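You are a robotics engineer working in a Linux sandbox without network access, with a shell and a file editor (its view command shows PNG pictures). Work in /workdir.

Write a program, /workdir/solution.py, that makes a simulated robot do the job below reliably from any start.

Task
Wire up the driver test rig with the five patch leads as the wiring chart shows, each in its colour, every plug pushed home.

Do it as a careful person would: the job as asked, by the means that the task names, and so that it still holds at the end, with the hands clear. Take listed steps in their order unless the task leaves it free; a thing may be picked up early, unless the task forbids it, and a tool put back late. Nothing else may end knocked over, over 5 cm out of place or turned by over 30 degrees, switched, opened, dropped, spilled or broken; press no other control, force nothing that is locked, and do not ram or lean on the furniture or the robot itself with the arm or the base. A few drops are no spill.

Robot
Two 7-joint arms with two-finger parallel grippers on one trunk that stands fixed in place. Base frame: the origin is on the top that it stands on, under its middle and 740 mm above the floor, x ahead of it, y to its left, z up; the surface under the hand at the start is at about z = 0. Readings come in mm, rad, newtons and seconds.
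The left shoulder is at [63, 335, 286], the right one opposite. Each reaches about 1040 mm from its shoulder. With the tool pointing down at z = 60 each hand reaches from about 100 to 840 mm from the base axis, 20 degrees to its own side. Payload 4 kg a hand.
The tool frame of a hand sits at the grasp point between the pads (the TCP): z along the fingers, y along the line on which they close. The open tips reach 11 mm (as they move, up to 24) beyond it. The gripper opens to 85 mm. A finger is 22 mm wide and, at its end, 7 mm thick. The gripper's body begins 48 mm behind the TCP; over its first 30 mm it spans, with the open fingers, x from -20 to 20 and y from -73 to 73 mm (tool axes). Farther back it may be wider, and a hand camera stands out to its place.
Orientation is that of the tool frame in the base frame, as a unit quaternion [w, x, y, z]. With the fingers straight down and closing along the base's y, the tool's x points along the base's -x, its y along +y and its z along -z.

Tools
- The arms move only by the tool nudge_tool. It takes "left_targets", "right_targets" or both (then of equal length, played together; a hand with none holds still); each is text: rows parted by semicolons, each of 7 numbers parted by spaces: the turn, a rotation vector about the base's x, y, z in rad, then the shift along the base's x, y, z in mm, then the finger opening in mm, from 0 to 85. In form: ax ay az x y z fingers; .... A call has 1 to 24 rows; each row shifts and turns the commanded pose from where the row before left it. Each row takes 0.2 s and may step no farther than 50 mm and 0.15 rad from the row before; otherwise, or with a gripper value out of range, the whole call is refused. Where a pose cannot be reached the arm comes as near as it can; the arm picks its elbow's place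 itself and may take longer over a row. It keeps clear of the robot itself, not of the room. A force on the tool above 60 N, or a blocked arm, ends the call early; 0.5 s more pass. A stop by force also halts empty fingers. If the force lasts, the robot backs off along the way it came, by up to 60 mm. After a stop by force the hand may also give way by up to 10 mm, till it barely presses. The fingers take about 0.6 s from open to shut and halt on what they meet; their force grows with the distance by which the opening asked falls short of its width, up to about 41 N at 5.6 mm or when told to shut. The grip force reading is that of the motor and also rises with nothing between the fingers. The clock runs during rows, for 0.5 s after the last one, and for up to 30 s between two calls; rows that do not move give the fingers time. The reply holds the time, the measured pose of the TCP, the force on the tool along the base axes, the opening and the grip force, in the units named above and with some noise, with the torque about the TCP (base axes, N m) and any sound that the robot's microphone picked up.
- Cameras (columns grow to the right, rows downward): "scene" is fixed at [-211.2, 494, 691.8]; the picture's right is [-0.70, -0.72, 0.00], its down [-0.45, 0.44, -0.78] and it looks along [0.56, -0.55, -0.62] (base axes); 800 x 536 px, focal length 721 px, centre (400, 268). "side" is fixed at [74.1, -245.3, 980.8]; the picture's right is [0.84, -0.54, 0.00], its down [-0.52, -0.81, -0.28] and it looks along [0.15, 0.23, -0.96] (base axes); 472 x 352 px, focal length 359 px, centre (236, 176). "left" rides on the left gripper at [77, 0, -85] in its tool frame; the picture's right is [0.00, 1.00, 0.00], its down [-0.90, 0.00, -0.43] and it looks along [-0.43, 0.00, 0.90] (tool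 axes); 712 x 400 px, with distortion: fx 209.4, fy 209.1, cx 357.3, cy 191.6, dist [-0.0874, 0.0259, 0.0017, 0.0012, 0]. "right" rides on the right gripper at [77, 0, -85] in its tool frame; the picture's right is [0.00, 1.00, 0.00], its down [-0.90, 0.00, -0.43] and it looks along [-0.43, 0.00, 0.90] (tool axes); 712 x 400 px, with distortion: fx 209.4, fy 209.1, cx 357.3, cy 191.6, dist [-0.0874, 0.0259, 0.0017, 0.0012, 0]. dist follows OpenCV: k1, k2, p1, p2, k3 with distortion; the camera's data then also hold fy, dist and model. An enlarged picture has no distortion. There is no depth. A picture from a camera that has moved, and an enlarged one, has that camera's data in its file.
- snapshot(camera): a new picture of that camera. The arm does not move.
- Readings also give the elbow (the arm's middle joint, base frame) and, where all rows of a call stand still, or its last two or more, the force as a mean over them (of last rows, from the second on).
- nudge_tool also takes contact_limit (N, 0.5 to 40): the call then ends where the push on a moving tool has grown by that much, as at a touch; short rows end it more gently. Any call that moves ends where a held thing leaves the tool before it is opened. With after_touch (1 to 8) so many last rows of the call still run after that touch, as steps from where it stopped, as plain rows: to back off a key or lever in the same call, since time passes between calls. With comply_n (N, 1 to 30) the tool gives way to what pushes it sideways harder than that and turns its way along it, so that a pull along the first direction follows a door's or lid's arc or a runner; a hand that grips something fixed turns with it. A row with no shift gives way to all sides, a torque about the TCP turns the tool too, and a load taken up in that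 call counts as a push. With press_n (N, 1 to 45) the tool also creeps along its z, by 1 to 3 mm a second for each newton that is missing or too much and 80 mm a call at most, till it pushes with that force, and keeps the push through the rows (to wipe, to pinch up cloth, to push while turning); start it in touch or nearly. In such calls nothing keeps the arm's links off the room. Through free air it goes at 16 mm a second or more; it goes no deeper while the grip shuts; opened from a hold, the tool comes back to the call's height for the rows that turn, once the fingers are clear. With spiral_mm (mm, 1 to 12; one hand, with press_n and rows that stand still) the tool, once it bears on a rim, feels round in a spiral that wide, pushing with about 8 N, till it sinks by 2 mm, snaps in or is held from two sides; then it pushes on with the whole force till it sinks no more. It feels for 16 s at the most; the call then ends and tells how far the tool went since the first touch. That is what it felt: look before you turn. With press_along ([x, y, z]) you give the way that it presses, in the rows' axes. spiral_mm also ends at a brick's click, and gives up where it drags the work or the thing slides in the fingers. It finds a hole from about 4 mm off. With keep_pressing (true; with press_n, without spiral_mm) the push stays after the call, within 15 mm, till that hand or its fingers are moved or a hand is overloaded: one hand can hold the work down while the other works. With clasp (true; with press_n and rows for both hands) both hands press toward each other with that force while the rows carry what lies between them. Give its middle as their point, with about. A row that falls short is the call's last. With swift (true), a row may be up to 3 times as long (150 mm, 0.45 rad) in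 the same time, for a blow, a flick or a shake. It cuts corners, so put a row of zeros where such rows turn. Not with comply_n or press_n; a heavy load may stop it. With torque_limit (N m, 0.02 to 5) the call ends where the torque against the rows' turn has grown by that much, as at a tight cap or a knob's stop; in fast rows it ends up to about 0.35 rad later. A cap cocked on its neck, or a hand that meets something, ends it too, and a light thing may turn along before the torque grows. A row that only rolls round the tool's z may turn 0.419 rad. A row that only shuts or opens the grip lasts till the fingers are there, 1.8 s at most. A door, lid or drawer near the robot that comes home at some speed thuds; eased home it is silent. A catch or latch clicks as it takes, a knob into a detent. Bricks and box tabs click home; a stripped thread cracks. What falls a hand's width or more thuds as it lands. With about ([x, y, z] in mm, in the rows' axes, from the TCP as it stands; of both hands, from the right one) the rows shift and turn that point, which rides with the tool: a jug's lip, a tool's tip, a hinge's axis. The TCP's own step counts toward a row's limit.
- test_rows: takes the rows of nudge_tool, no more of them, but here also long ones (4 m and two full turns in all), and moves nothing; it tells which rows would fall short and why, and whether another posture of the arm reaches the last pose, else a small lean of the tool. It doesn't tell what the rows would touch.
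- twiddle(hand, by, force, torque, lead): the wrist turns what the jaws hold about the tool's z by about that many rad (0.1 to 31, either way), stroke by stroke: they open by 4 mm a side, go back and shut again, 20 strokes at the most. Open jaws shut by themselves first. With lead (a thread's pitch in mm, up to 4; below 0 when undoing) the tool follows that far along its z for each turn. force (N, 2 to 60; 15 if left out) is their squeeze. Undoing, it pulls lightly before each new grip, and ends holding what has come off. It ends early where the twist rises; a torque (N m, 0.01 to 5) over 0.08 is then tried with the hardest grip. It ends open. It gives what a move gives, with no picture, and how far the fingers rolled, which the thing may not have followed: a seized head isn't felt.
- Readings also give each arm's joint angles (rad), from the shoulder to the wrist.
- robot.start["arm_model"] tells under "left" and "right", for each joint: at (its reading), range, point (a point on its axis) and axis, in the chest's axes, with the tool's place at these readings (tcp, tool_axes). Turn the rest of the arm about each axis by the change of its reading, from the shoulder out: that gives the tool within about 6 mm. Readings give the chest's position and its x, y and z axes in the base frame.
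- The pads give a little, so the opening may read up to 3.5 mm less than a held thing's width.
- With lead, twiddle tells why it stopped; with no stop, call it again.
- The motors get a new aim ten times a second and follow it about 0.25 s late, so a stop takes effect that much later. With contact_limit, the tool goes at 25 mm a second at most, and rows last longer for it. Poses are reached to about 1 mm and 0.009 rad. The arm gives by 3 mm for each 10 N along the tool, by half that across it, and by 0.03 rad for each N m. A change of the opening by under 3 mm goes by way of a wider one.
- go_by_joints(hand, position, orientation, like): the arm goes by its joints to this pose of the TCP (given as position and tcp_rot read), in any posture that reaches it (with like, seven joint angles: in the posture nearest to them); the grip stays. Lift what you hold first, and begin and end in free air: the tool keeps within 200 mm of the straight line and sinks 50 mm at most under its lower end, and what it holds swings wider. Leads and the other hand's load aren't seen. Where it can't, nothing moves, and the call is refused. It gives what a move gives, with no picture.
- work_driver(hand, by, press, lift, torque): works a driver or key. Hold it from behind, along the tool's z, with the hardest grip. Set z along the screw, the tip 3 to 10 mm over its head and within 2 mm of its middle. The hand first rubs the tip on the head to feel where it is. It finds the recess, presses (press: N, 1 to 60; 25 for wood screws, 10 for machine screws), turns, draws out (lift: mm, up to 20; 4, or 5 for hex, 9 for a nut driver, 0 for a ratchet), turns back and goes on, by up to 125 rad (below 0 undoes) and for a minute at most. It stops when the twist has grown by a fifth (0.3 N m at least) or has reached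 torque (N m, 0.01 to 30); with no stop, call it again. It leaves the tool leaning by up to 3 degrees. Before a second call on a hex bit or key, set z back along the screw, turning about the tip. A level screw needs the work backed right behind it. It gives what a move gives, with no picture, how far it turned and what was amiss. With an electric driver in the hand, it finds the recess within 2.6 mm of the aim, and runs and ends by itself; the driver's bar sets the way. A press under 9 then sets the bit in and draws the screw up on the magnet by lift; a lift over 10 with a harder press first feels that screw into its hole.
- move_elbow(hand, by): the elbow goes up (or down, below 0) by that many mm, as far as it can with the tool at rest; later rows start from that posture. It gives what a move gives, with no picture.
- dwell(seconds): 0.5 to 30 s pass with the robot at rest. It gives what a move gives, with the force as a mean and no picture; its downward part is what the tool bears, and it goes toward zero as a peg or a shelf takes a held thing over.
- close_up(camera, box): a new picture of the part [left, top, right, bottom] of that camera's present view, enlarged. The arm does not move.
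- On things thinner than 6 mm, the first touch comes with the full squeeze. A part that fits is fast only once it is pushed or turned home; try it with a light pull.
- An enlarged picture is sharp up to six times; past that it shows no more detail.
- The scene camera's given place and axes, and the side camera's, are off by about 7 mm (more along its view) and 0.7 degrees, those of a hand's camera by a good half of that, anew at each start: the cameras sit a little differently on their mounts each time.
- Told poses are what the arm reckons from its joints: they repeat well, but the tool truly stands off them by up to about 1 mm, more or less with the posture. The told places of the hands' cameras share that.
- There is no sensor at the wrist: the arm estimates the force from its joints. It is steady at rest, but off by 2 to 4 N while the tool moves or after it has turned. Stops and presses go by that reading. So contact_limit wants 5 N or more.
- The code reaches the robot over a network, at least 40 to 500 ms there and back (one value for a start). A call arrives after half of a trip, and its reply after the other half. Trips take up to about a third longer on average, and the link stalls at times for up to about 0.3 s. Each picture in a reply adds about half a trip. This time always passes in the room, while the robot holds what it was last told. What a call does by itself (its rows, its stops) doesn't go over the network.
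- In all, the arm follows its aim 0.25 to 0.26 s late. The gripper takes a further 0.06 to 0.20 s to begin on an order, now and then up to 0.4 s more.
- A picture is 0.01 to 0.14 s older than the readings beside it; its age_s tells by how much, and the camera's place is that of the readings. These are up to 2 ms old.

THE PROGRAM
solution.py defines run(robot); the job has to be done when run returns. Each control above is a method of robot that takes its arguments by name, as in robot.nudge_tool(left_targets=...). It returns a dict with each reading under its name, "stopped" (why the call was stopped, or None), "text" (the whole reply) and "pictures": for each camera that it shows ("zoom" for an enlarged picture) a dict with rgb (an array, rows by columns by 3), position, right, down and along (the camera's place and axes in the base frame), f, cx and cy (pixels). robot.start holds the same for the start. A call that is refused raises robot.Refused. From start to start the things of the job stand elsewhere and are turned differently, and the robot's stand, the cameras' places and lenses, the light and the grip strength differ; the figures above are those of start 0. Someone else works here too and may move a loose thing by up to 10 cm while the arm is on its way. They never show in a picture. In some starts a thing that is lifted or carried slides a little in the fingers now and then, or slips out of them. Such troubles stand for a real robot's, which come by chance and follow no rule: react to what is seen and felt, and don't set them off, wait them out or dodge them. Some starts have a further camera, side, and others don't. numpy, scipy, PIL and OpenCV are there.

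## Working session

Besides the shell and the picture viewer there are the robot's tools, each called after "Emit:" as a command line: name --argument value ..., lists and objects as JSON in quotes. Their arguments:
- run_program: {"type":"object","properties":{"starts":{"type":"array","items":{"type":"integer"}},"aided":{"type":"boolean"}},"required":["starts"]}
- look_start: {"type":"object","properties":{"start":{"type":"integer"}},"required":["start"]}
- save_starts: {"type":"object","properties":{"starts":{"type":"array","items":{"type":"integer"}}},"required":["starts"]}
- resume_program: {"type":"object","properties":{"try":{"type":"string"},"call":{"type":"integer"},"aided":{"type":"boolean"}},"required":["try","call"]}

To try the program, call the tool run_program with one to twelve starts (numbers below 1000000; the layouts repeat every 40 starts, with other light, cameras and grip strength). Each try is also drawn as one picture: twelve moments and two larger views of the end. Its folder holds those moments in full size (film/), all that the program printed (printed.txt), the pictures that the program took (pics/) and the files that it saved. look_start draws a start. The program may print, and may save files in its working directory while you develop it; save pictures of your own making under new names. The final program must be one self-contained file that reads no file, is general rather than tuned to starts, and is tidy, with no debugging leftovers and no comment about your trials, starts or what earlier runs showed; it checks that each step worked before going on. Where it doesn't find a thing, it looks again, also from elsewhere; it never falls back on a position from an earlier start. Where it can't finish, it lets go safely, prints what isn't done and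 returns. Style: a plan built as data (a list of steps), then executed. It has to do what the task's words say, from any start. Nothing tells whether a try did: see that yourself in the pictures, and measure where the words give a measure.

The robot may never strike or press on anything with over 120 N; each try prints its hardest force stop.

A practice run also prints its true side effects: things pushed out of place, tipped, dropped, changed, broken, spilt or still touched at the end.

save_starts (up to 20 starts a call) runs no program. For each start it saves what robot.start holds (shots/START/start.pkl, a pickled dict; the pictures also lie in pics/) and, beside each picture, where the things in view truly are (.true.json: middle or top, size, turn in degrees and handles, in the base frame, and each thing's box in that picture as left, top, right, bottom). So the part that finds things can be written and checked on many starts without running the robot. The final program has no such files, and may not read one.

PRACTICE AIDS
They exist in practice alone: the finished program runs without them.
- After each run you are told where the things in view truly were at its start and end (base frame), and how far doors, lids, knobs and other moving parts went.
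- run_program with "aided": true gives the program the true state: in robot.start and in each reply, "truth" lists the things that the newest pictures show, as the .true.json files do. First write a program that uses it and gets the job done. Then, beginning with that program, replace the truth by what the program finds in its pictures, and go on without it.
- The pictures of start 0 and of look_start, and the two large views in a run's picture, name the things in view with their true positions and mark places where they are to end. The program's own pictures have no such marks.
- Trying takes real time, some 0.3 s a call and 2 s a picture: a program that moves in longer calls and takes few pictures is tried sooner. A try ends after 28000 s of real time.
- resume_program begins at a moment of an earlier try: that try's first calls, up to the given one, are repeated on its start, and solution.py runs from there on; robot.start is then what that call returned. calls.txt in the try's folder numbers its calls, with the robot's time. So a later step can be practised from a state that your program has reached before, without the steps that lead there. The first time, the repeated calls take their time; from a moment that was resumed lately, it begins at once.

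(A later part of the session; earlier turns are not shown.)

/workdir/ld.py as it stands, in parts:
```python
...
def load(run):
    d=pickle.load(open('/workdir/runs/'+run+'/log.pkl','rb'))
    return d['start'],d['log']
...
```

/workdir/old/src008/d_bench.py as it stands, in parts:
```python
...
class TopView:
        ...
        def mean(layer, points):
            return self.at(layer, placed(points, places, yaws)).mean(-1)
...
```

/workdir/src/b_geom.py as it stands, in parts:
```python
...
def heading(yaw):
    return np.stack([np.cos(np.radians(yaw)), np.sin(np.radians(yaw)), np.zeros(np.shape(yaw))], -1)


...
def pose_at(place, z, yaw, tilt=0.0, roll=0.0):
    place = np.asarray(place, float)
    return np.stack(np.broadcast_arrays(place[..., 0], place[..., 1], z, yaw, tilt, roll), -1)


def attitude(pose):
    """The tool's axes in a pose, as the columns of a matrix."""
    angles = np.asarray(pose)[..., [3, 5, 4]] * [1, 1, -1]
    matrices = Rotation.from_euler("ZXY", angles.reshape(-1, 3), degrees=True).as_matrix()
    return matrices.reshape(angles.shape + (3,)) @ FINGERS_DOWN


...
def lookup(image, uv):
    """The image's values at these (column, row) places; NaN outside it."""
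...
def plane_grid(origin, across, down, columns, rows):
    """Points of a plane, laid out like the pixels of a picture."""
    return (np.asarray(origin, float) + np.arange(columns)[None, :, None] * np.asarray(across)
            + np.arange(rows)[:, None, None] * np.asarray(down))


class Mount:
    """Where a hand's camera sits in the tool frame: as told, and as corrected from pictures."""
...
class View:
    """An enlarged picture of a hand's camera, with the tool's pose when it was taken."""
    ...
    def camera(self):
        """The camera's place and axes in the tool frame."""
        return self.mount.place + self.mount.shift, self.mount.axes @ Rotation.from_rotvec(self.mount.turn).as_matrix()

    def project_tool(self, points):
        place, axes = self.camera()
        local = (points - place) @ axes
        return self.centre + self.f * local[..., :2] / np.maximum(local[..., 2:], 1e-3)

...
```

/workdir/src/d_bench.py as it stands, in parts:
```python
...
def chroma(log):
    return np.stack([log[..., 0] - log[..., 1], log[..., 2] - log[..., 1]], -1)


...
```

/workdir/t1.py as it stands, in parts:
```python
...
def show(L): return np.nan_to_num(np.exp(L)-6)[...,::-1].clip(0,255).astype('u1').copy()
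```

View /workdir/tmp/a.png

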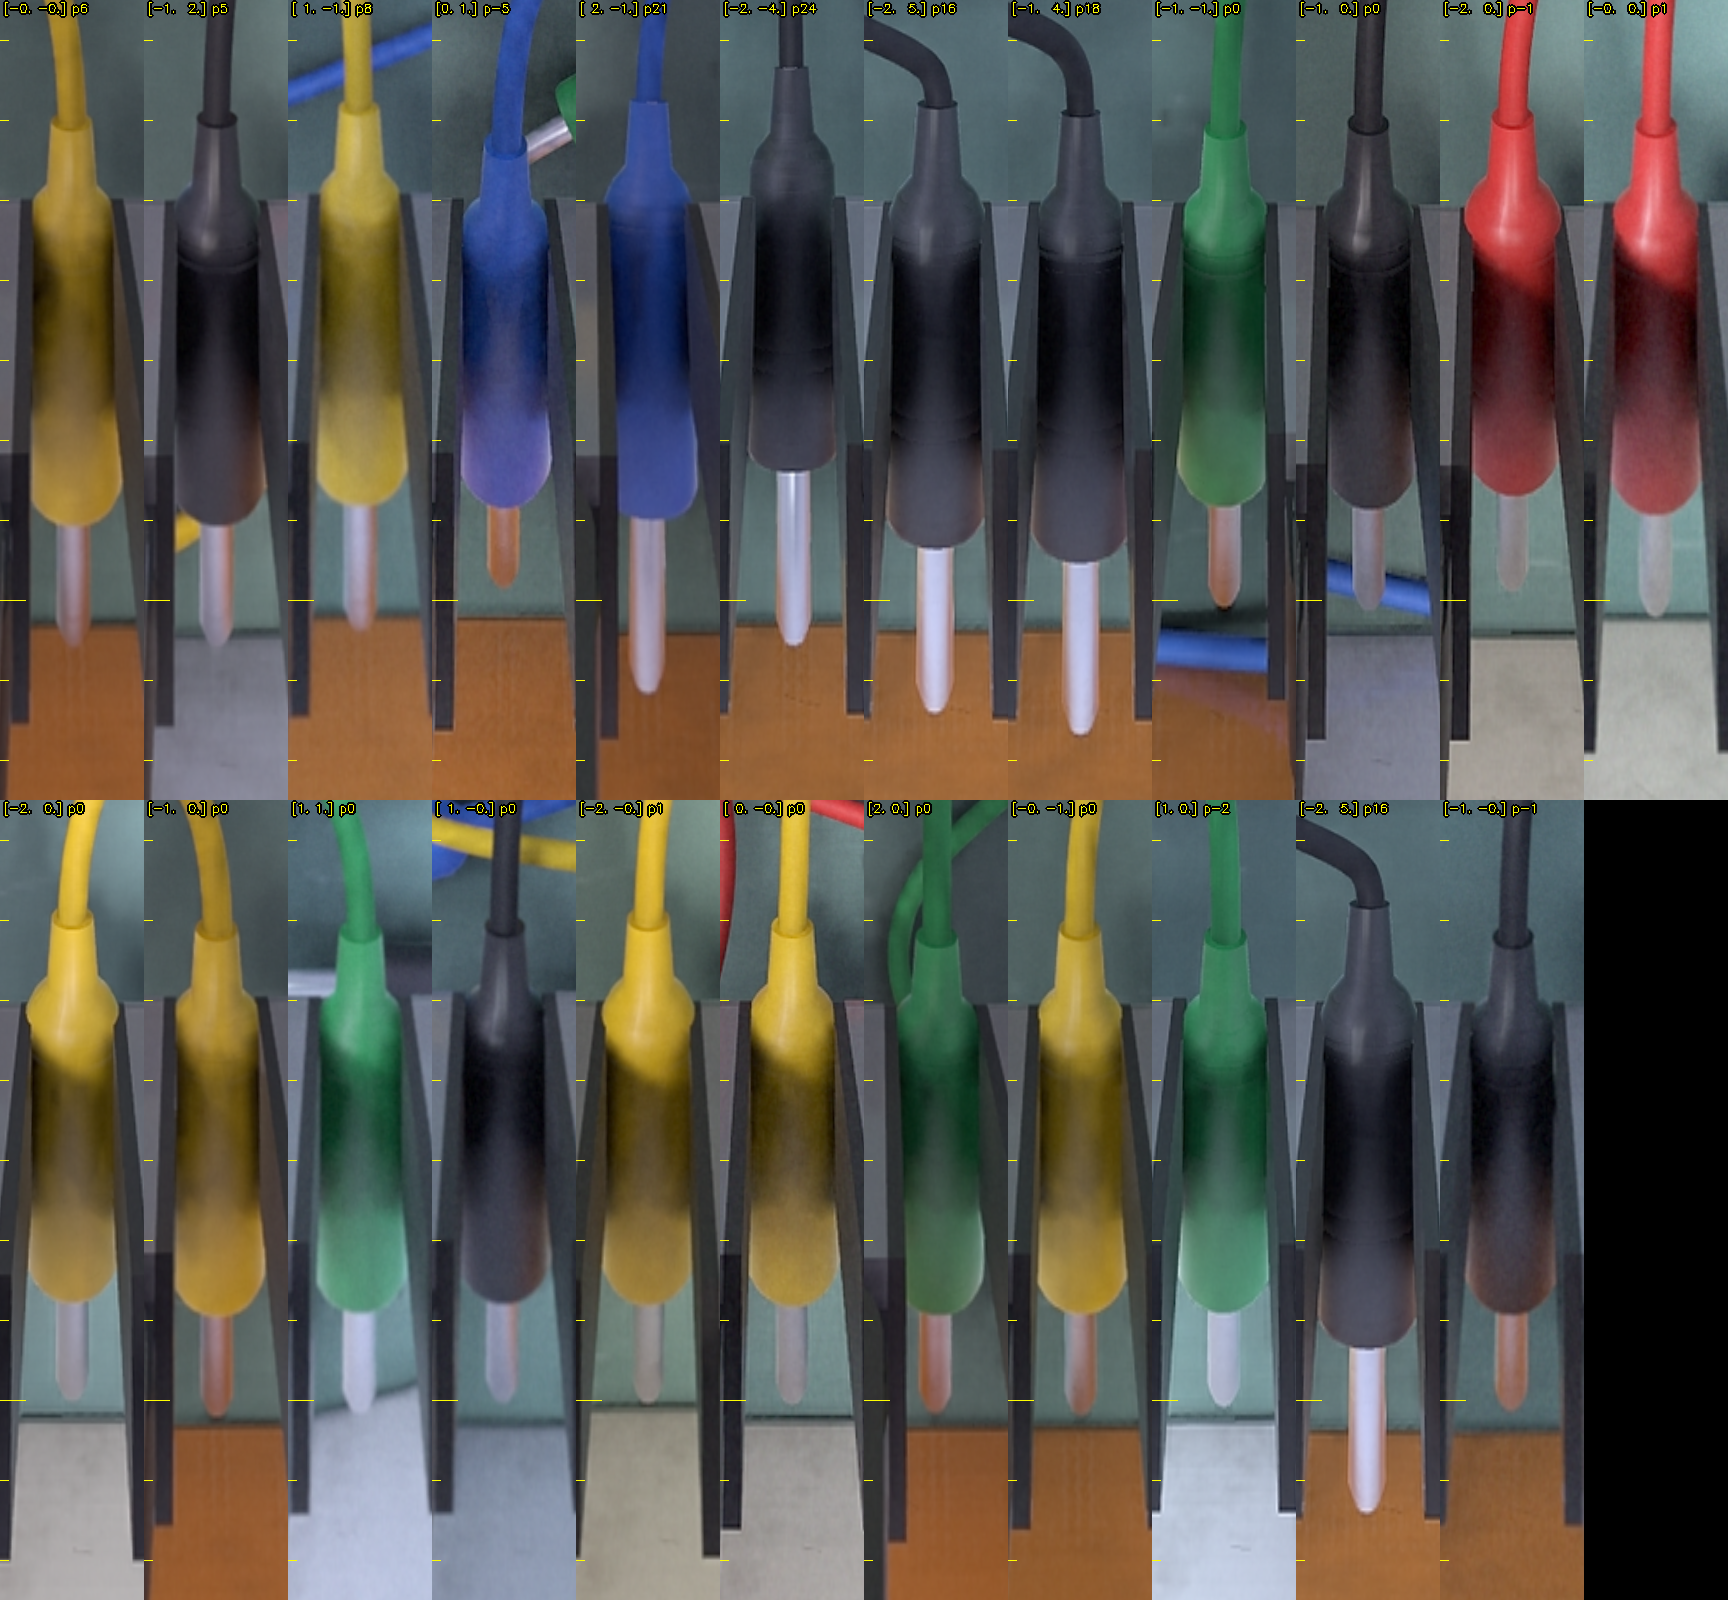

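```bash
cd /workdir && cat > src/e_held.py <<'E'


# ---------------------------------------------------------------- the plug in the fingers

GRIP_BEHIND_TIP = 38.0
# A plug's outline as the hand's camera sees it from behind and above. Each row is a point (along the plug from
# its tip, to the side, upward), whether the edge there runs along the plug, and a weight: below 0 where no edge is.
OUTLINE = np.array([(t, side * v, m, lengthwise, weight) for side in (1, -1) for t, v, m, lengthwise, weight in (
    (-61.5, 2.7, 0, 1, -1), (-60.3, 2.7, 0, 1, -1), (-58.7, 2.3, -1, 0, 2), (-58, 2.7, 0, 1, 1), (-56.5, 2.8, 0, 1, 1),
    (-50.4, 3.8, -2, 0, 1), (-49.6, 4.5, -2, 0, 1), (-16, 1.0, 5.9, 0, 1.5), (-16, 2.8, 5.3, 0, 1.5), (-16, 4.0, 4.5, 0, 1),
    (-4.5, 2, 0, 1, 1), (-3, 2, 0, 1, 1), (-1, 1.5, 0, 1, 1), (0, 0.4, 0.8, 0, 2), (1.5, 2, 0, 1, -1), (3, 2, 0, 1, -1))])


@dataclass
class Hold:
    """How a plug sits in the hand: its pin's tip in the tool frame, the tool's tilt when it was gripped level,
    and how far it has since pitched in the fingers, pin up."""
    tip: np.ndarray
    tilt: float
    pitch: float = 0.0


def see_hold(view, hold):
    """Fit the plug's outline to a picture: how it truly sits in the fingers; None if it does not show."""
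    ahead, left, up = axes = attitude(pose_at(np.zeros(2), 0, 0, hold.tilt))
    scale, low = 0.2, np.array([-85.0, -8.0])
    strip = plane_grid(hold.tip + low @ axes[:2], scale * ahead, scale * left, 560, 80)
    strip = cv2.GaussianBlur(np.nan_to_num(lookup(view.log, view.project_tool(strip))), (0, 0), 1.0)
    edges = []
    for axis in (1, 0):
        step = np.roll(strip, 2, axis) - np.roll(strip, -2, axis)
        size = np.hypot(np.linalg.norm(chroma(step), axis=2), 0.5 * step.mean(2))
        edges.append(size / (size + 0.12))
    eye = axes @ (view.camera()[0] - hold.tip)

    def fit(slides, rises, pitches, sides):
        guesses = np.array(list(itertools.product(slides, rises, pitches, sides)))
        slide, rise, pitch, side = guesses.T[..., None]
        along, across, above, lengthwise, weights = (OUTLINE + [GRIP_BEHIND_TIP, 0, 0, 0, 0]).T
        cos, sin = np.cos(np.radians(pitch)), np.sin(np.radians(pitch))
        points = np.stack([slide + along * cos - above * sin - GRIP_BEHIND_TIP, across + side], -1)
        spread = eye[2] / (eye[2] - rise - along * sin - above * cos)
        uv = (eye[:2] + (points - eye[:2]) * spread[..., None] - low) / scale
        found = np.nan_to_num(np.where(lengthwise, lookup(edges[1], uv), lookup(edges[0], uv)))
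        scores = found @ weights / weights.clip(0).sum() - 0.02 * np.sum((guesses[:, :3] / [10, 3.5, 20]) ** 2, axis=1)
        return guesses[scores.argmax()], scores.max()

    best, _ = fit(np.arange(-14, 14.1, 0.5), np.arange(-7.5, 7.6, 1.5), np.arange(-28, 33, 1.0), (0.0,))
    best, score = fit(*(value + np.linspace(-reach, reach, 9) for value, reach in zip(best, (1.2, 1.6, 2.0, 0.6))))
    slide, rise, pitch, _ = best
    tip = hold.tip + (slide - GRIP_BEHIND_TIP) * ahead + rise * up + GRIP_BEHIND_TIP * heading(pitch)[:2] @ axes[[0, 2]]
    note("held", best, score)  # DBG
    return Hold(tip, hold.tilt, pitch) if score > 0.3 else None
E
cat > t10.py <<'E'
import pickle,sys,time
exec(''.join(open(f'src/{f}.py').read() for f in ('a_head','b_geom','c_rig','d_bench','e_held')))
np.set_printoptions(precision=1,suppress=True,linewidth=200)
N=[]
def note(*a): N.append(a)
D=sum((pickle.load(open(f,'rb')) for f in sys.argv[1:]),[])
def mk(d):
    m=Mount.__new__(Mount);m.__dict__.update(d['mount']);return View(d['pic'],m)
E=[];t0=time.time()
for d in D:
    if d['err'] is None: continue
    h=Hold(d['hold']['tip'],d['hold']['tilt']);g=see_hold(mk(d),h)
    A=attitude(pose_at(np.zeros(2),0,0,h.tilt))
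    p=np.radians(d['pitch']);true=d['err'][[0,2]]+29.5*np.array([np.cos(p)-1,np.sin(p)])
    if g is None: print('NONE',d['run'],d['call'],N[-1]);continue
    est=(A@(g.tip-h.tip))[[0,2]]
    e=np.r_[est-true,g.pitch-d['pitch'],true,N[-1][2]];E.append(e)
    if abs(e[1])>1.3 or abs(e[2])>2.5 or abs(d['pitch'])>4 or e[-1]<0.45: print(d['run'][4:],d['call'],d['colour'],'stand %.0f'%d['stand'],'true tip',true,d['pitch'],'est',est,'%.1f'%g.pitch,N[-1][1],'%.2f'%N[-1][2])
E=np.array(E);np.set_printoptions(precision=2);print(E.mean(0),E.std(0),E[:,-1].min(),(time.time()-t0)/len(D))
E
python3 t10.py tmp/held12.pkl
```

```text
start1 29 blue stand 45 true tip [-1.   0.4] 2 est [ 2.5 -1.7] 6.0 [ 2.7 -5.7  6.   0.2] 0.57
start1 62 blue stand 47 true tip [-1.8  0.1] 0 est [-4.5  3.7] 4.5 [-4.4  0.7  4.5  0.2] 0.64
start1 82 green stand 45 true tip [-0.6  0. ] 1 est [ 1.4 -0.6] 5.5 [ 1.6 -4.2  5.5  0.2] 0.51
start1 103 green stand 45 true tip [-0.9 -0.5] 0 est [ 2.4 -2.5] 3.0 [ 2.5 -4.5  3.   0.2] 0.59
start1 188 black stand 45 true tip [-0.3 -0.1] 0 est [ 2.4 -2.2] 4.0 [ 2.5 -4.9  4.   0.2] 0.56
start1 208 black stand 45 true tip [-0.8  1.5] 3 est [ 1.6 -0.7] 7.0 [ 1.9 -5.3  7.   0. ] 0.51
start1 228 yellow stand 45 true tip [-1.3 -0.4] 0 est [ 2.7 -2.9] 3.0 [ 2.8 -4.9  3.   0. ] 0.62
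start1 248 yellow stand 45 true tip [-1.6 -1.5] 0 est [ 2.3 -3.3] 3.0 [ 2.4 -5.3  3.   0.3] 0.56
start1 268 red stand 45 true tip [-0.7  0. ] 0 est [ 2.7 -2.6] 3.5 [ 2.8 -4.9  3.5  0.2] 0.59
start1 289 red stand 46 true tip [-0.7 -0.3] 0 est [ 3.1 -3.3] 3.5 [ 3.2 -5.6  3.5  0.3] 0.58
start4 29 black stand 45 true tip [-0.7 -0.9] 0 est [ 2.8 -2.5] 4.0 [ 2.9 -5.2  4.  -0.2] 0.56
start4 49 black stand 44 true tip [-0.9  0.1] 0 est [ 1.9 -1.5] 4.5 [ 2.  -4.5  4.5 -0.2] 0.52
start4 70 green stand 46 true tip [0.1 0.8] 2 est [ 3.2 -1.3] 6.0 [ 3.4 -5.3  6.  -0.2] 0.50
start4 91 green stand 45 true tip [-1.  -0.1] 0 est [ 2.2 -2.2] 3.5 [ 2.3 -4.5  3.5 -0.2] 0.58
start4 111 blue stand 45 true tip [ 0.1 -0.9] 0 est [ 2.4 -2.2] 3.5 [ 2.5 -4.5  3.5 -0.2] 0.56
start4 132 blue stand 45 true tip [-1.  -0.2] 0 est [ 2.4 -2.5] 3.0 [ 2.5 -4.5  3.  -0.2] 0.60
start4 153 yellow stand 44 true tip [-0.5  0.7] 1 est [ 2.3 -1.4] 4.0 [ 2.4 -4.1  4.  -0.2] 0.59
start4 175 yellow stand 46 true tip [-1.5  0.3] 1 est [ 1.7 -1.8] 4.5 [ 1.8 -4.8  4.5  0. ] 0.56
start4 210 red stand 46 true tip [-0.6  0.5] 0 est [ 2.3 -2.1] 3.0 [ 2.4 -4.1  3.  -0.2] 0.57
start4 232 red stand 46 true tip [-2.  -0.4] -1 est [ 1.9 -3.6] 2.5 [ 1.9 -5.3  2.5 -0.2] 0.56
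start5 43 black stand 45 true tip [-1.3  0.2] 0 est [ 3.6 -2.6] 4.5 [ 3.7 -5.6  4.5  0. ] 0.48
start5 63 black stand 45 true tip [-0.8  0.1] 0 est [ 3.3 -2.2] 4.5 [ 3.4 -5.2  4.5  0.2] 0.47
start5 83 green stand 45 true tip [-0.  -0.1] 1 est [ 1.8 -2. ] 1.5 [ 1.8 -3.   1.5  0.2] 0.47
start5 104 green stand 45 true tip [-0.7 -0.2] 0 est [-3. 19.] 27.5 [ 1.3  1.5 27.5 -0.2] 0.57
start5 200 red stand 45 true tip [-0.5  0.7] 1 est [ 3.2 -1.9] 4.5 [ 3.3 -4.9  4.5  0.2] 0.55
start5 220 yellow stand 46 true tip [-0.9 -0.2] 0 est [ 3.2 -2.2] 3.5 [ 3.3 -4.5  3.5  0. ] 0.59
start5 240 yellow stand 45 true tip [-0.9 -0.4] 0 est [ 2.8 -2.6] 4.0 [ 2.9 -5.3  4.   0.2] 0.54
start9 29 green stand 44 true tip [-1.5  0.8] 1 est [-4.6 20.3] 27.0 [-0.5  3.  27.   0. ] 0.50
start9 49 green stand 46 true tip [-1.8 -0.4] 0 est [ 2.  -2.5] 4.0 [ 2.1 -5.2  4.   0. ] 0.57
start9 69 blue stand 43 true tip [-1.2 -0.2] 0 est [ 1.7 -2.5] 3.5 [ 1.8 -4.8  3.5  0.2] 0.55
start9 90 blue stand 45 true tip [-2.   1.4] 1 est [ 2.2 -1.6] 5.0 [ 2.3 -4.9  5.   0. ] 0.59
start9 111 yellow stand 45 true tip [-0.7 -0.5] 0 est [ 2.7 -2.5] 3.5 [ 2.8 -4.8  3.5  0. ] 0.58
start9 131 yellow stand 46 true tip [-1.7  0.2] 0 est [ 2.3 -2.7] 4.5 [ 2.4 -5.7  4.5  0.2] 0.54
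start9 168 red stand 45 true tip [-1.5 -1.9] -3 est [ 1.7 -4.1] 0.0 [ 1.7 -4.1  0.   0. ] 0.57
start9 191 red stand 46 true tip [-1.1  0.2] 0 est [ 2.1 -3.3] 3.5 [ 2.2 -5.6  3.5  0.2] 0.55
start9 212 black stand 45 true tip [-1.1 -0.3] 0 est [ 1.  -2.3] 1.0 [ 1. -3.  1.  0.] 0.51
start9 232 black stand 46 true tip [-1.1 -0.7] 0 est [ 2.3 -3. ] 4.0 [ 2.4 -5.7  4.   0. ] 0.47
start11 41 green stand 44 true tip [ 0.2 -1.1] 0 est [ 4.1 -3.3] 3.5 [ 4.2 -5.6  3.5  0. ] 0.51
start11 62 green stand 46 true tip [-0.4  0.1] 0 est [ 3.7 -2.6] 3.5 [ 3.8 -4.9  3.5 -0.2] 0.55
start11 82 yellow stand 46 true tip [-0.3  3. ] 6 est [3.1 1. ] 9.0 [ 3.6 -4.9  9.   0. ] 0.58
start11 119 yellow stand 45 true tip [-1.3  0.1] 0 est [ 2.5 -1.5] 3.5 [ 2.6 -3.8  3.5 -0.2] 0.61
start11 156 yellow stand 46 true tip [-0.3  1. ] 0 est [ 3.7 -2.2] 3.5 [ 3.8 -4.5  3.5 -0.2] 0.56
start11 193 black stand 45 true tip [-1.5 -0.1] 0 est [-3.9 20.8] 24.0 [-0.6  5.3 24.  -0.2] 0.51
start11 214 black stand 45 true tip [-1.6  4.6] 5 est [0.7 2.1] 6.5 [ 0.9 -2.2  6.5 -0.2] 0.50
start11 268 red stand 46 true tip [-1.2 -0.1] 1 est [ 3. -2.] 5.0 [ 3.1 -5.3  5.  -0.2] 0.56
start11 289 blue stand 45 true tip [-0.  -0.9] 0 est [ 4.1 -3. ] 4.0 [ 4.2 -5.7  4.  -0.3] 0.55
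start11 311 blue stand 43 true tip [-1.  -0.3] 0 est [ 1.8 -1.7] 2.5 [ 1.8 -3.4  2.5 -0.2] 0.55
start18 29 green stand 44 true tip [0.8 0.6] 0 est [ 1.7 -2.3] 0.5 [ 1.7 -2.6  0.5  0.2] 0.47
start18 52 green stand 44 true tip [ 0.  -1.8] -1 est [ 1.9 -5. ] 0.5 [ 1.9 -5.3  0.5  0. ] 0.56
start18 93 red stand 45 true tip [ 0.7 -0.1] -1 est [-0.4 -0.5] 2.0 [-0.4 -1.8  2.   0. ] 0.57
start18 114 red stand 46 true tip [ 0.3 -0.8] 0 est [ 1.9 -2.9] 3.0 [ 2.  -4.9  3.   0.2] 0.54
start18 137 yellow stand 45 true tip [0.4 2.8] 8 est [1.1 1. ] 10.0 [ 1.7 -5.6 10.  -0.2] 0.53
start18 176 yellow stand 46 true tip [ 0.2 -0.7] 0 est [ 2.2 -2.8] 2.5 [ 2.2 -4.5  2.5 -0.2] 0.59
start18 196 yellow stand 45 true tip [ 1.2 -1.1] 0 est [ 3.3 -3.2] 2.5 [ 3.3 -4.9  2.5  0. ] 0.52
start18 230 black stand 45 true tip [-0.   0.2] 0 est [ 2.3 -3. ] 4.0 [ 2.4 -5.7  4.  -0.2] 0.51
start18 250 black stand 45 true tip [ 0.5 -0.3] 0 est [ 2.9 -3.6] 3.0 [ 3.  -5.6  3.   0. ] 0.43
start18 294 blue stand 45 true tip [ 1.1 -0.4] 0 est [ 3.5 -3. ] 3.5 [ 3.6 -5.3  3.5  0. ] 0.52
start18 315 blue stand 45 true tip [ 0.4 -0.2] 0 est [ 2.2 -2.4] 2.0 [ 2.2 -3.7  2.   0. ] 0.59
start23 40 green stand 45 true tip [-0.7 -0.8] 0 est [-3.9 19.4] 25.5 [-0.2  3.  25.5  0. ] 0.50
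start23 60 green stand 45 true tip [-1.1 -0.6] 0 est [ 3.3 -3. ] 4.0 [ 3.4 -5.7  4.   0.2] 0.54
start23 81 blue stand 46 true tip [ 0.1 -0.4] 0 est [ 3.3 -2.9] 3.5 [ 3.4 -5.2  3.5  0.2] 0.54
start23 102 blue stand 45 true tip [-0.4  0. ] 0 est [ 2.8 -2.9] 3.5 [ 2.9 -5.2  3.5  0.2] 0.58
start23 123 yellow stand 46 true tip [-1.   0.5] 1 est [ 2.5 -2.2] 4.0 [ 2.6 -4.9  4.   0.2] 0.59
start23 143 yellow stand 45 true tip [-1.8  0.5] 1 est [ 2.6 -2.7] 4.5 [ 2.7 -5.7  4.5  0.2] 0.55
start23 165 black stand 44 true tip [-1.6 -0.1] 0 est [ 2.  -2.5] 4.0 [ 2.1 -5.2  4.   0.2] 0.51
start23 185 black stand 45 true tip [-0.9 -0.3] 0 est [ 2.6 -2.7] 4.5 [ 2.7 -5.7  4.5  0. ] 0.46
start23 219 red stand 45 true tip [-1.  -0.4] 0 est [ 3. -3.] 3.5 [ 3.1 -5.3  3.5  0. ] 0.54
start23 240 red stand 45 true tip [-0.  -0.1] 0 est [ 4.1 -3.3] 3.5 [ 4.2 -5.6  3.5  0. ] 0.54
start24 40 red stand 44 true tip [-0.1 -0.1] 0 est [ 3.1 -3.6] 3.0 [ 3.2 -5.6  3.  -0.2] 0.56
start24 62 red stand 45 true tip [ 0.4 -1.1] -1 est [ 3.9 -4. ] 2.0 [ 3.9 -5.3  2.   0.2] 0.54
start24 84 yellow stand 46 true tip [ 0.2 -0.6] 0 est [ 2.8 -3.2] 2.5 [ 2.8 -4.9  2.5 -0.2] 0.60
start24 104 yellow stand 45 true tip [ 0.3 -0.3] 0 est [ 3.4 -3.3] 4.0 [ 3.5 -6.   4.   0. ] 0.54
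start24 126 blue stand 46 true tip [0.3 0.2] 0 est [ 3.  -2.5] 4.0 [ 3.1 -5.2  4.  -0.2] 0.55
start24 146 blue stand 46 true tip [ 0.1 -1.8] -5 est [ 3.1 -5. ] -2.0 [ 3.1 -3.7 -2.  -0.2] 0.61
start24 174 black stand 45 true tip [-0.2 -0.9] 0 est [ 2.6 -3.4] 4.0 [ 2.7 -6.1  4.  -0.2] 0.55
start24 196 black stand 46 true tip [ 0.9 -0.1] -1 est [ 2.5 -3.9] -3.0 [ 2.6 -1.9 -3.   0.5] 0.42
start24 218 green stand 45 true tip [ 0.4 -0.3] 0 est [ 2.9 -3.3] 4.0 [ 3. -6.  4.  0.] 0.50
start24 240 green stand 46 true tip [ 0.4 -0.2] 0 est [ 3.  -3.3] 3.0 [ 3.1 -5.3  3.  -0.2] 0.55
start25 29 green stand 45 true tip [1.2 0.8] 3 est [ 1.8 -1.7] 2.5 [ 1.8 -3.4  2.5 -0.2] 0.46
start25 52 green stand 44 true tip [2.1 0.1] 0 est [-0.5  0.9] 4.0 [-0.4 -1.8  4.   0.2] 0.54
start25 74 blue stand 45 true tip [ 1.7 -0.2] 0 est [ 2.9 -2.5] 3.0 [ 3.  -4.5  3.  -0.2] 0.52
start25 94 blue stand 46 true tip [-0.4 10.1] 21 est [-2.   3.9] 6.0 [-1.8 -0.1  6.  -0.3] 0.49
start25 137 blue stand 45 true tip [ 0.6 -1.2] -3 est [ 0.9 -3. ] -0.5 [ 0.9 -2.7 -0.5 -0.3] 0.61
start25 163 yellow stand 45 true tip [ 0.8 -1. ] 0 est [ 3.8 -3.3] 3.0 [ 3.9 -5.3  3.  -0.3] 0.58
start25 183 yellow stand 46 true tip [1.8 0.8] 3 est [ 3.7 -1.7] 5.5 [ 3.9 -5.3  5.5 -0.2] 0.53
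start25 205 black stand 44 true tip [ 1.2 -0.7] 0 est [-2.2 18.8] 24.0 [ 1.1  3.3 24.  -0.6] 0.55
start25 225 black stand 45 true tip [-0.5 -0.2] -1 est [ 1.1 -3. ] -0.5 [ 1.1 -2.7 -0.5 -0.3] 0.45
start26 29 yellow stand 45 true tip [-0.4 -0.7] 0 est [ 3.2 -2.2] 4.0 [ 3.3 -4.9  4.  -0.2] 0.60
start26 49 yellow stand 46 true tip [-0.5 -0. ] 0 est [-2.2  2.1] 5.0 [-2.1 -1.2  5.   0.2] 0.53
start26 69 black stand 45 true tip [-1.1 -0.2] 0 est [ 3.  -1.6] 5.0 [ 3.1 -4.9  5.   0. ] 0.52
start26 89 black stand 46 true tip [ 0.2 -0.4] 0 est [ 4.1 -2.6] 4.5 [ 4.2 -5.6  4.5 -0.2] 0.48
start26 110 green stand 45 true tip [-1.2 -0.7] 0 est [ 2.7 -2.2] 4.0 [ 2.8 -4.9  4.   0. ] 0.50
start26 132 green stand 45 true tip [-1.1 -0.1] 0 est [ 4.  -2.3] 4.5 [ 4.1 -5.3  4.5 -0.2] 0.51
start26 153 blue stand 45 true tip [-0.5 -0.1] 0 est [ 3.3 -2.3] 4.5 [ 3.4 -5.3  4.5  0. ] 0.56
start31 29 green stand 44 true tip [ 0.6 -0.9] -2 est [ 3.6 -3.5] 2.0 [ 3.6 -4.8  2.   0.2] 0.52
start31 51 green stand 45 true tip [-0.5 -0.6] -1 est [ 2.8 -3.2] 2.5 [ 2.8 -4.9  2.5  0.2] 0.57
start31 71 blue stand 45 true tip [ 0.7 -0.4] 0 est [ 3.3 -3. ] 3.5 [ 3.4 -5.3  3.5  0.2] 0.56
start31 130 blue stand 45 true tip [ 0.2 -0.1] 0 est [ 3.  -2.6] 4.0 [ 3.1 -5.3  4.   0.2] 0.55
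start31 151 blue stand 46 true tip [ 0.6 -0.4] 0 est [ 3.1 -2.1] 3.0 [ 3.2 -4.1  3.   0. ] 0.61
start31 172 yellow stand 45 true tip [ 0.5 -0.3] 1 est [ 2.7 -1.8] 4.5 [ 2.8 -4.8  4.5  0. ] 0.61
start31 194 yellow stand 46 true tip [ 0.3 -1.2] 1 est [ 3.2 -3.7] 3.5 [ 3.3 -6.   3.5  0.2] 0.52
start31 259 black stand 45 true tip [-4.2  7.6] 24 est [-5.6  8.7] 15.0 [-4.3 -1.1 15.   0.2] 0.40
start31 291 black stand 44 true tip [-3.6 12.8] 16 est [-2.3 12. ] 21.5 [ 0.3 -1.9 21.5  0. ] 0.57
start31 348 red stand 45 true tip [-0.5 -0.6] -2 est [ 3.  -3.8] 1.0 [ 3.  -4.5  1.   0.2] 0.58
start31 370 red stand 15 true tip [-0.5  0.2] 0 est [-1.2 13.2] 16.0 [ 0.3  2.7 16.  -0.4] 0.57
start31 392 black stand 45 true tip [-2.4 13.4] 18 est [-1.8 13.3] 23.0 [ 1.2 -1.5 23.   0. ] 0.57
start31 435 black stand 45 true tip [0.5 0.2] 0 est [ 3.6 -2.6] 4.5 [ 3.7 -5.6  4.5  0. ] 0.54
start31 455 black stand 46 true tip [ 0.1 -0.6] 0 est [ 2.7 -2.6] 3.5 [ 2.8 -4.9  3.5  0. ] 0.52
start35 29 yellow stand 45 true tip [ 0.1 -0.7] 0 est [ 2.9 -2.5] 3.0 [ 3.  -4.5  3.   0.2] 0.59
start35 49 yellow stand 46 true tip [ 0.2 -0.2] 0 est [ 2.9 -2.5] 3.0 [ 3.  -4.5  3.   0.2] 0.55
start35 69 black stand 45 true tip [-0.6 -0.9] -1 est [ 3.8 -3.2] 2.5 [ 3.8 -4.9  2.5  0.2] 0.54
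start35 89 black stand 45 true tip [-0.5 -0.6] 0 est [ 3.4 -3.3] 3.5 [ 3.5 -5.6  3.5  0.2] 0.47
start35 111 green stand 44 true tip [-0.4  0.1] 0 est [ 3.3 -2.9] 3.5 [ 3.4 -5.2  3.5  0.2] 0.52
start35 132 green stand 45 true tip [-0.1 -0.9] 0 est [ 3.7 -2.9] 3.0 [ 3.8 -4.9  3.   0.2] 0.54
start35 173 blue stand 45 true tip [-0.1 -0. ] 0 est [ 3.5 -2.9] 3.0 [ 3.6 -4.9  3.   0.2] 0.58
start35 208 red stand 47 true tip [-0.4 -1.7] -6 est [ 4.2 -5.4] -3.0 [ 4.3 -3.4 -3.   0.2] 0.58
start35 236 red stand 31 true tip [ 0.  -0.2] 0 est [-0.7 -2.3] -4.0 [-0.6  0.4 -4.   0. ] 0.52
[ 2.4  -1.13  3.82 -0.46  0.2   0.54] [1.88 4.66 5.22 0.96 2.18 0.04] 0.3952523078008742 0.08323583757974268
```

```bash
cd /workdir; ls; wc -l src/*.py; cat build.py; cat src/a_head.py src/b_geom.py
```

```text
am.py
am2.py
build.py
dv.py
e1.py
e2.py
e3.py
e4.py
e5.py
en.py
hd.py
held_data.py
kin.py
ld.py
lib0.py
lib1.py
mont.py
old
ov.py
pics
rdn.py
runs
shots
solution.py
src
start0
t1.py
t10.py
t2.py
t3.py
t4.py
t5.py
t6.py
t7.py
t8.py
t9.py
tmp
tr.py
   16 src/a_head.py
  107 src/b_geom.py
  183 src/c_rig.py
  180 src/d_bench.py
   53 src/e_held.py
  137 src/f_arms.py
  551 src/g_job.py
   50 src/z_dbg.py
 1277 total
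import glob,sys,re
final=len(sys.argv)>1 and sys.argv[1]=='final'
s=''.join(open(f).read() for f in sorted(glob.glob('/workdir/src/*.py')) if not(final and 'z_dbg' in f))
if final: s=''.join(l for l in s.splitlines(True) if '# DBG' not in l)
open(sys.argv[2] if len(sys.argv)>2 else '/workdir/solution.py','w').write(s)
compile(s,'s','exec')
"""Wire up the driver test rig: five patch leads, ten plugs, as the wiring chart shows.

Units are mm and degrees, in the base frame. The left arm does the work; the right one is raised
out of its way. A pose is (x, y, z, yaw, tilt, roll): the fingers point down, a held plug's pin
points along the heading yaw, and the fingertips lean forward by tilt and to the left by roll.
Yaw is not wrapped, so it also tells which way round the wrist has turned.
"""
import itertools
import math
from dataclasses import dataclass

import cv2
import numpy as np
from scipy import ndimage, optimize
from scipy.spatial.transform import Rotation


# ---------------------------------------------------------------- geometry and pictures

UP = np.array([0.0, 0.0, 1.0])
FINGERS_DOWN = np.diag([-1.0, 1.0, -1.0])


def heading(yaw):
    return np.stack([np.cos(np.radians(yaw)), np.sin(np.radians(yaw)), np.zeros(np.shape(yaw))], -1)


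def bearing(vector):
    return np.degrees(np.arctan2(vector[..., 1], vector[..., 0]))


def wrap(angle):
    return (angle + 180.0) % 360.0 - 180.0


def distance(one, other):
    """How far apart places lie on the bench."""
    return np.linalg.norm(np.asarray(one)[..., :2] - np.asarray(other)[..., :2], axis=-1)


def pose_at(place, z, yaw, tilt=0.0, roll=0.0):
    place = np.asarray(place, float)
    return np.stack(np.broadcast_arrays(place[..., 0], place[..., 1], z, yaw, tilt, roll), -1)


def attitude(pose):
    """The tool's axes in a pose, as the columns of a matrix."""
    angles = np.asarray(pose)[..., [3, 5, 4]] * [1, 1, -1]
    matrices = Rotation.from_euler("ZXY", angles.reshape(-1, 3), degrees=True).as_matrix()
    return matrices.reshape(angles.shape + (3,)) @ FINGERS_DOWN


def shifted(pose, shift):
    return pose + np.concatenate([shift, np.zeros_like(shift)], -1)


def from_quaternion(q):
    return Rotation.from_quat([q[1], q[2], q[3], q[0]]).as_matrix()


def lookup(image, uv):
    """The image's values at these (column, row) places; NaN outside it."""
    uv = np.asarray(uv, np.float32)
    flat = uv.reshape(-1, 2)
    count = len(flat)
    padded = np.resize(flat, (-(-count // 1024), 1024, 2))
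    found = cv2.remap(image, padded, None, cv2.INTER_LINEAR, borderValue=(np.nan,) * 4)
    return found.reshape(-1, *image.shape[2:])[:count].reshape(uv.shape[:-1] + image.shape[2:])


def plane_grid(origin, across, down, columns, rows):
    """Points of a plane, laid out like the pixels of a picture."""
    return (np.asarray(origin, float) + np.arange(columns)[None, :, None] * np.asarray(across)
            + np.arange(rows)[:, None, None] * np.asarray(down))


class Mount:
    """Where a hand's camera sits in the tool frame: as told, and as corrected from pictures."""

    def __init__(self, start, hand):
        picture, tool = start["pictures"][hand], from_quaternion(start[hand + "_tcp_rot"])
        self.place = tool.T @ (np.array(picture["position"]) - start[hand + "_position"])
        self.axes = tool.T @ np.array([picture["right"], picture["down"], picture["along"]]).T
        self.shift, self.turn = np.zeros(3), np.zeros(3)


class View:
    """An enlarged picture of a hand's camera, with the tool's pose when it was taken."""

    def __init__(self, picture, mount):
        self.mount = mount
        self.rgb = picture["rgb"].astype(np.float32)
        self.log = np.log(self.rgb + 6.0)
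        self.f, self.centre = picture["f"], np.array([picture["cx"], picture["cy"]])
        self.tool = np.array([picture["right"], picture["down"], picture["along"]]).T @ mount.axes.T
        self.tcp = np.array(picture["position"]) - self.tool @ mount.place

    def camera(self):
        """The camera's place and axes in the tool frame."""
        return self.mount.place + self.mount.shift, self.mount.axes @ Rotation.from_rotvec(self.mount.turn).as_matrix()

    def project_tool(self, points):
        place, axes = self.camera()
        local = (points - place) @ axes
        return self.centre + self.f * local[..., :2] / np.maximum(local[..., 2:], 1e-3)

    def project(self, points):
        return self.project_tool((points - self.tcp) @ self.tool)

    def eye(self):
        return self.tcp + self.tool @ self.camera()[0]

    def rays(self, uv):
        flat = (np.asarray(uv, float) - self.centre) / self.f
        return np.concatenate([flat, np.ones_like(flat[..., :1])], -1) @ (self.tool @ self.camera()[1]).T

    def on_plane(self, uv, point, normal):
        rays, eye = self.rays(uv), self.eye()
        return eye + rays * (np.dot(point - eye, normal) / (rays @ normal))[..., None]

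    def sample(self, points):
        return lookup(self.log, self.project(points))
```

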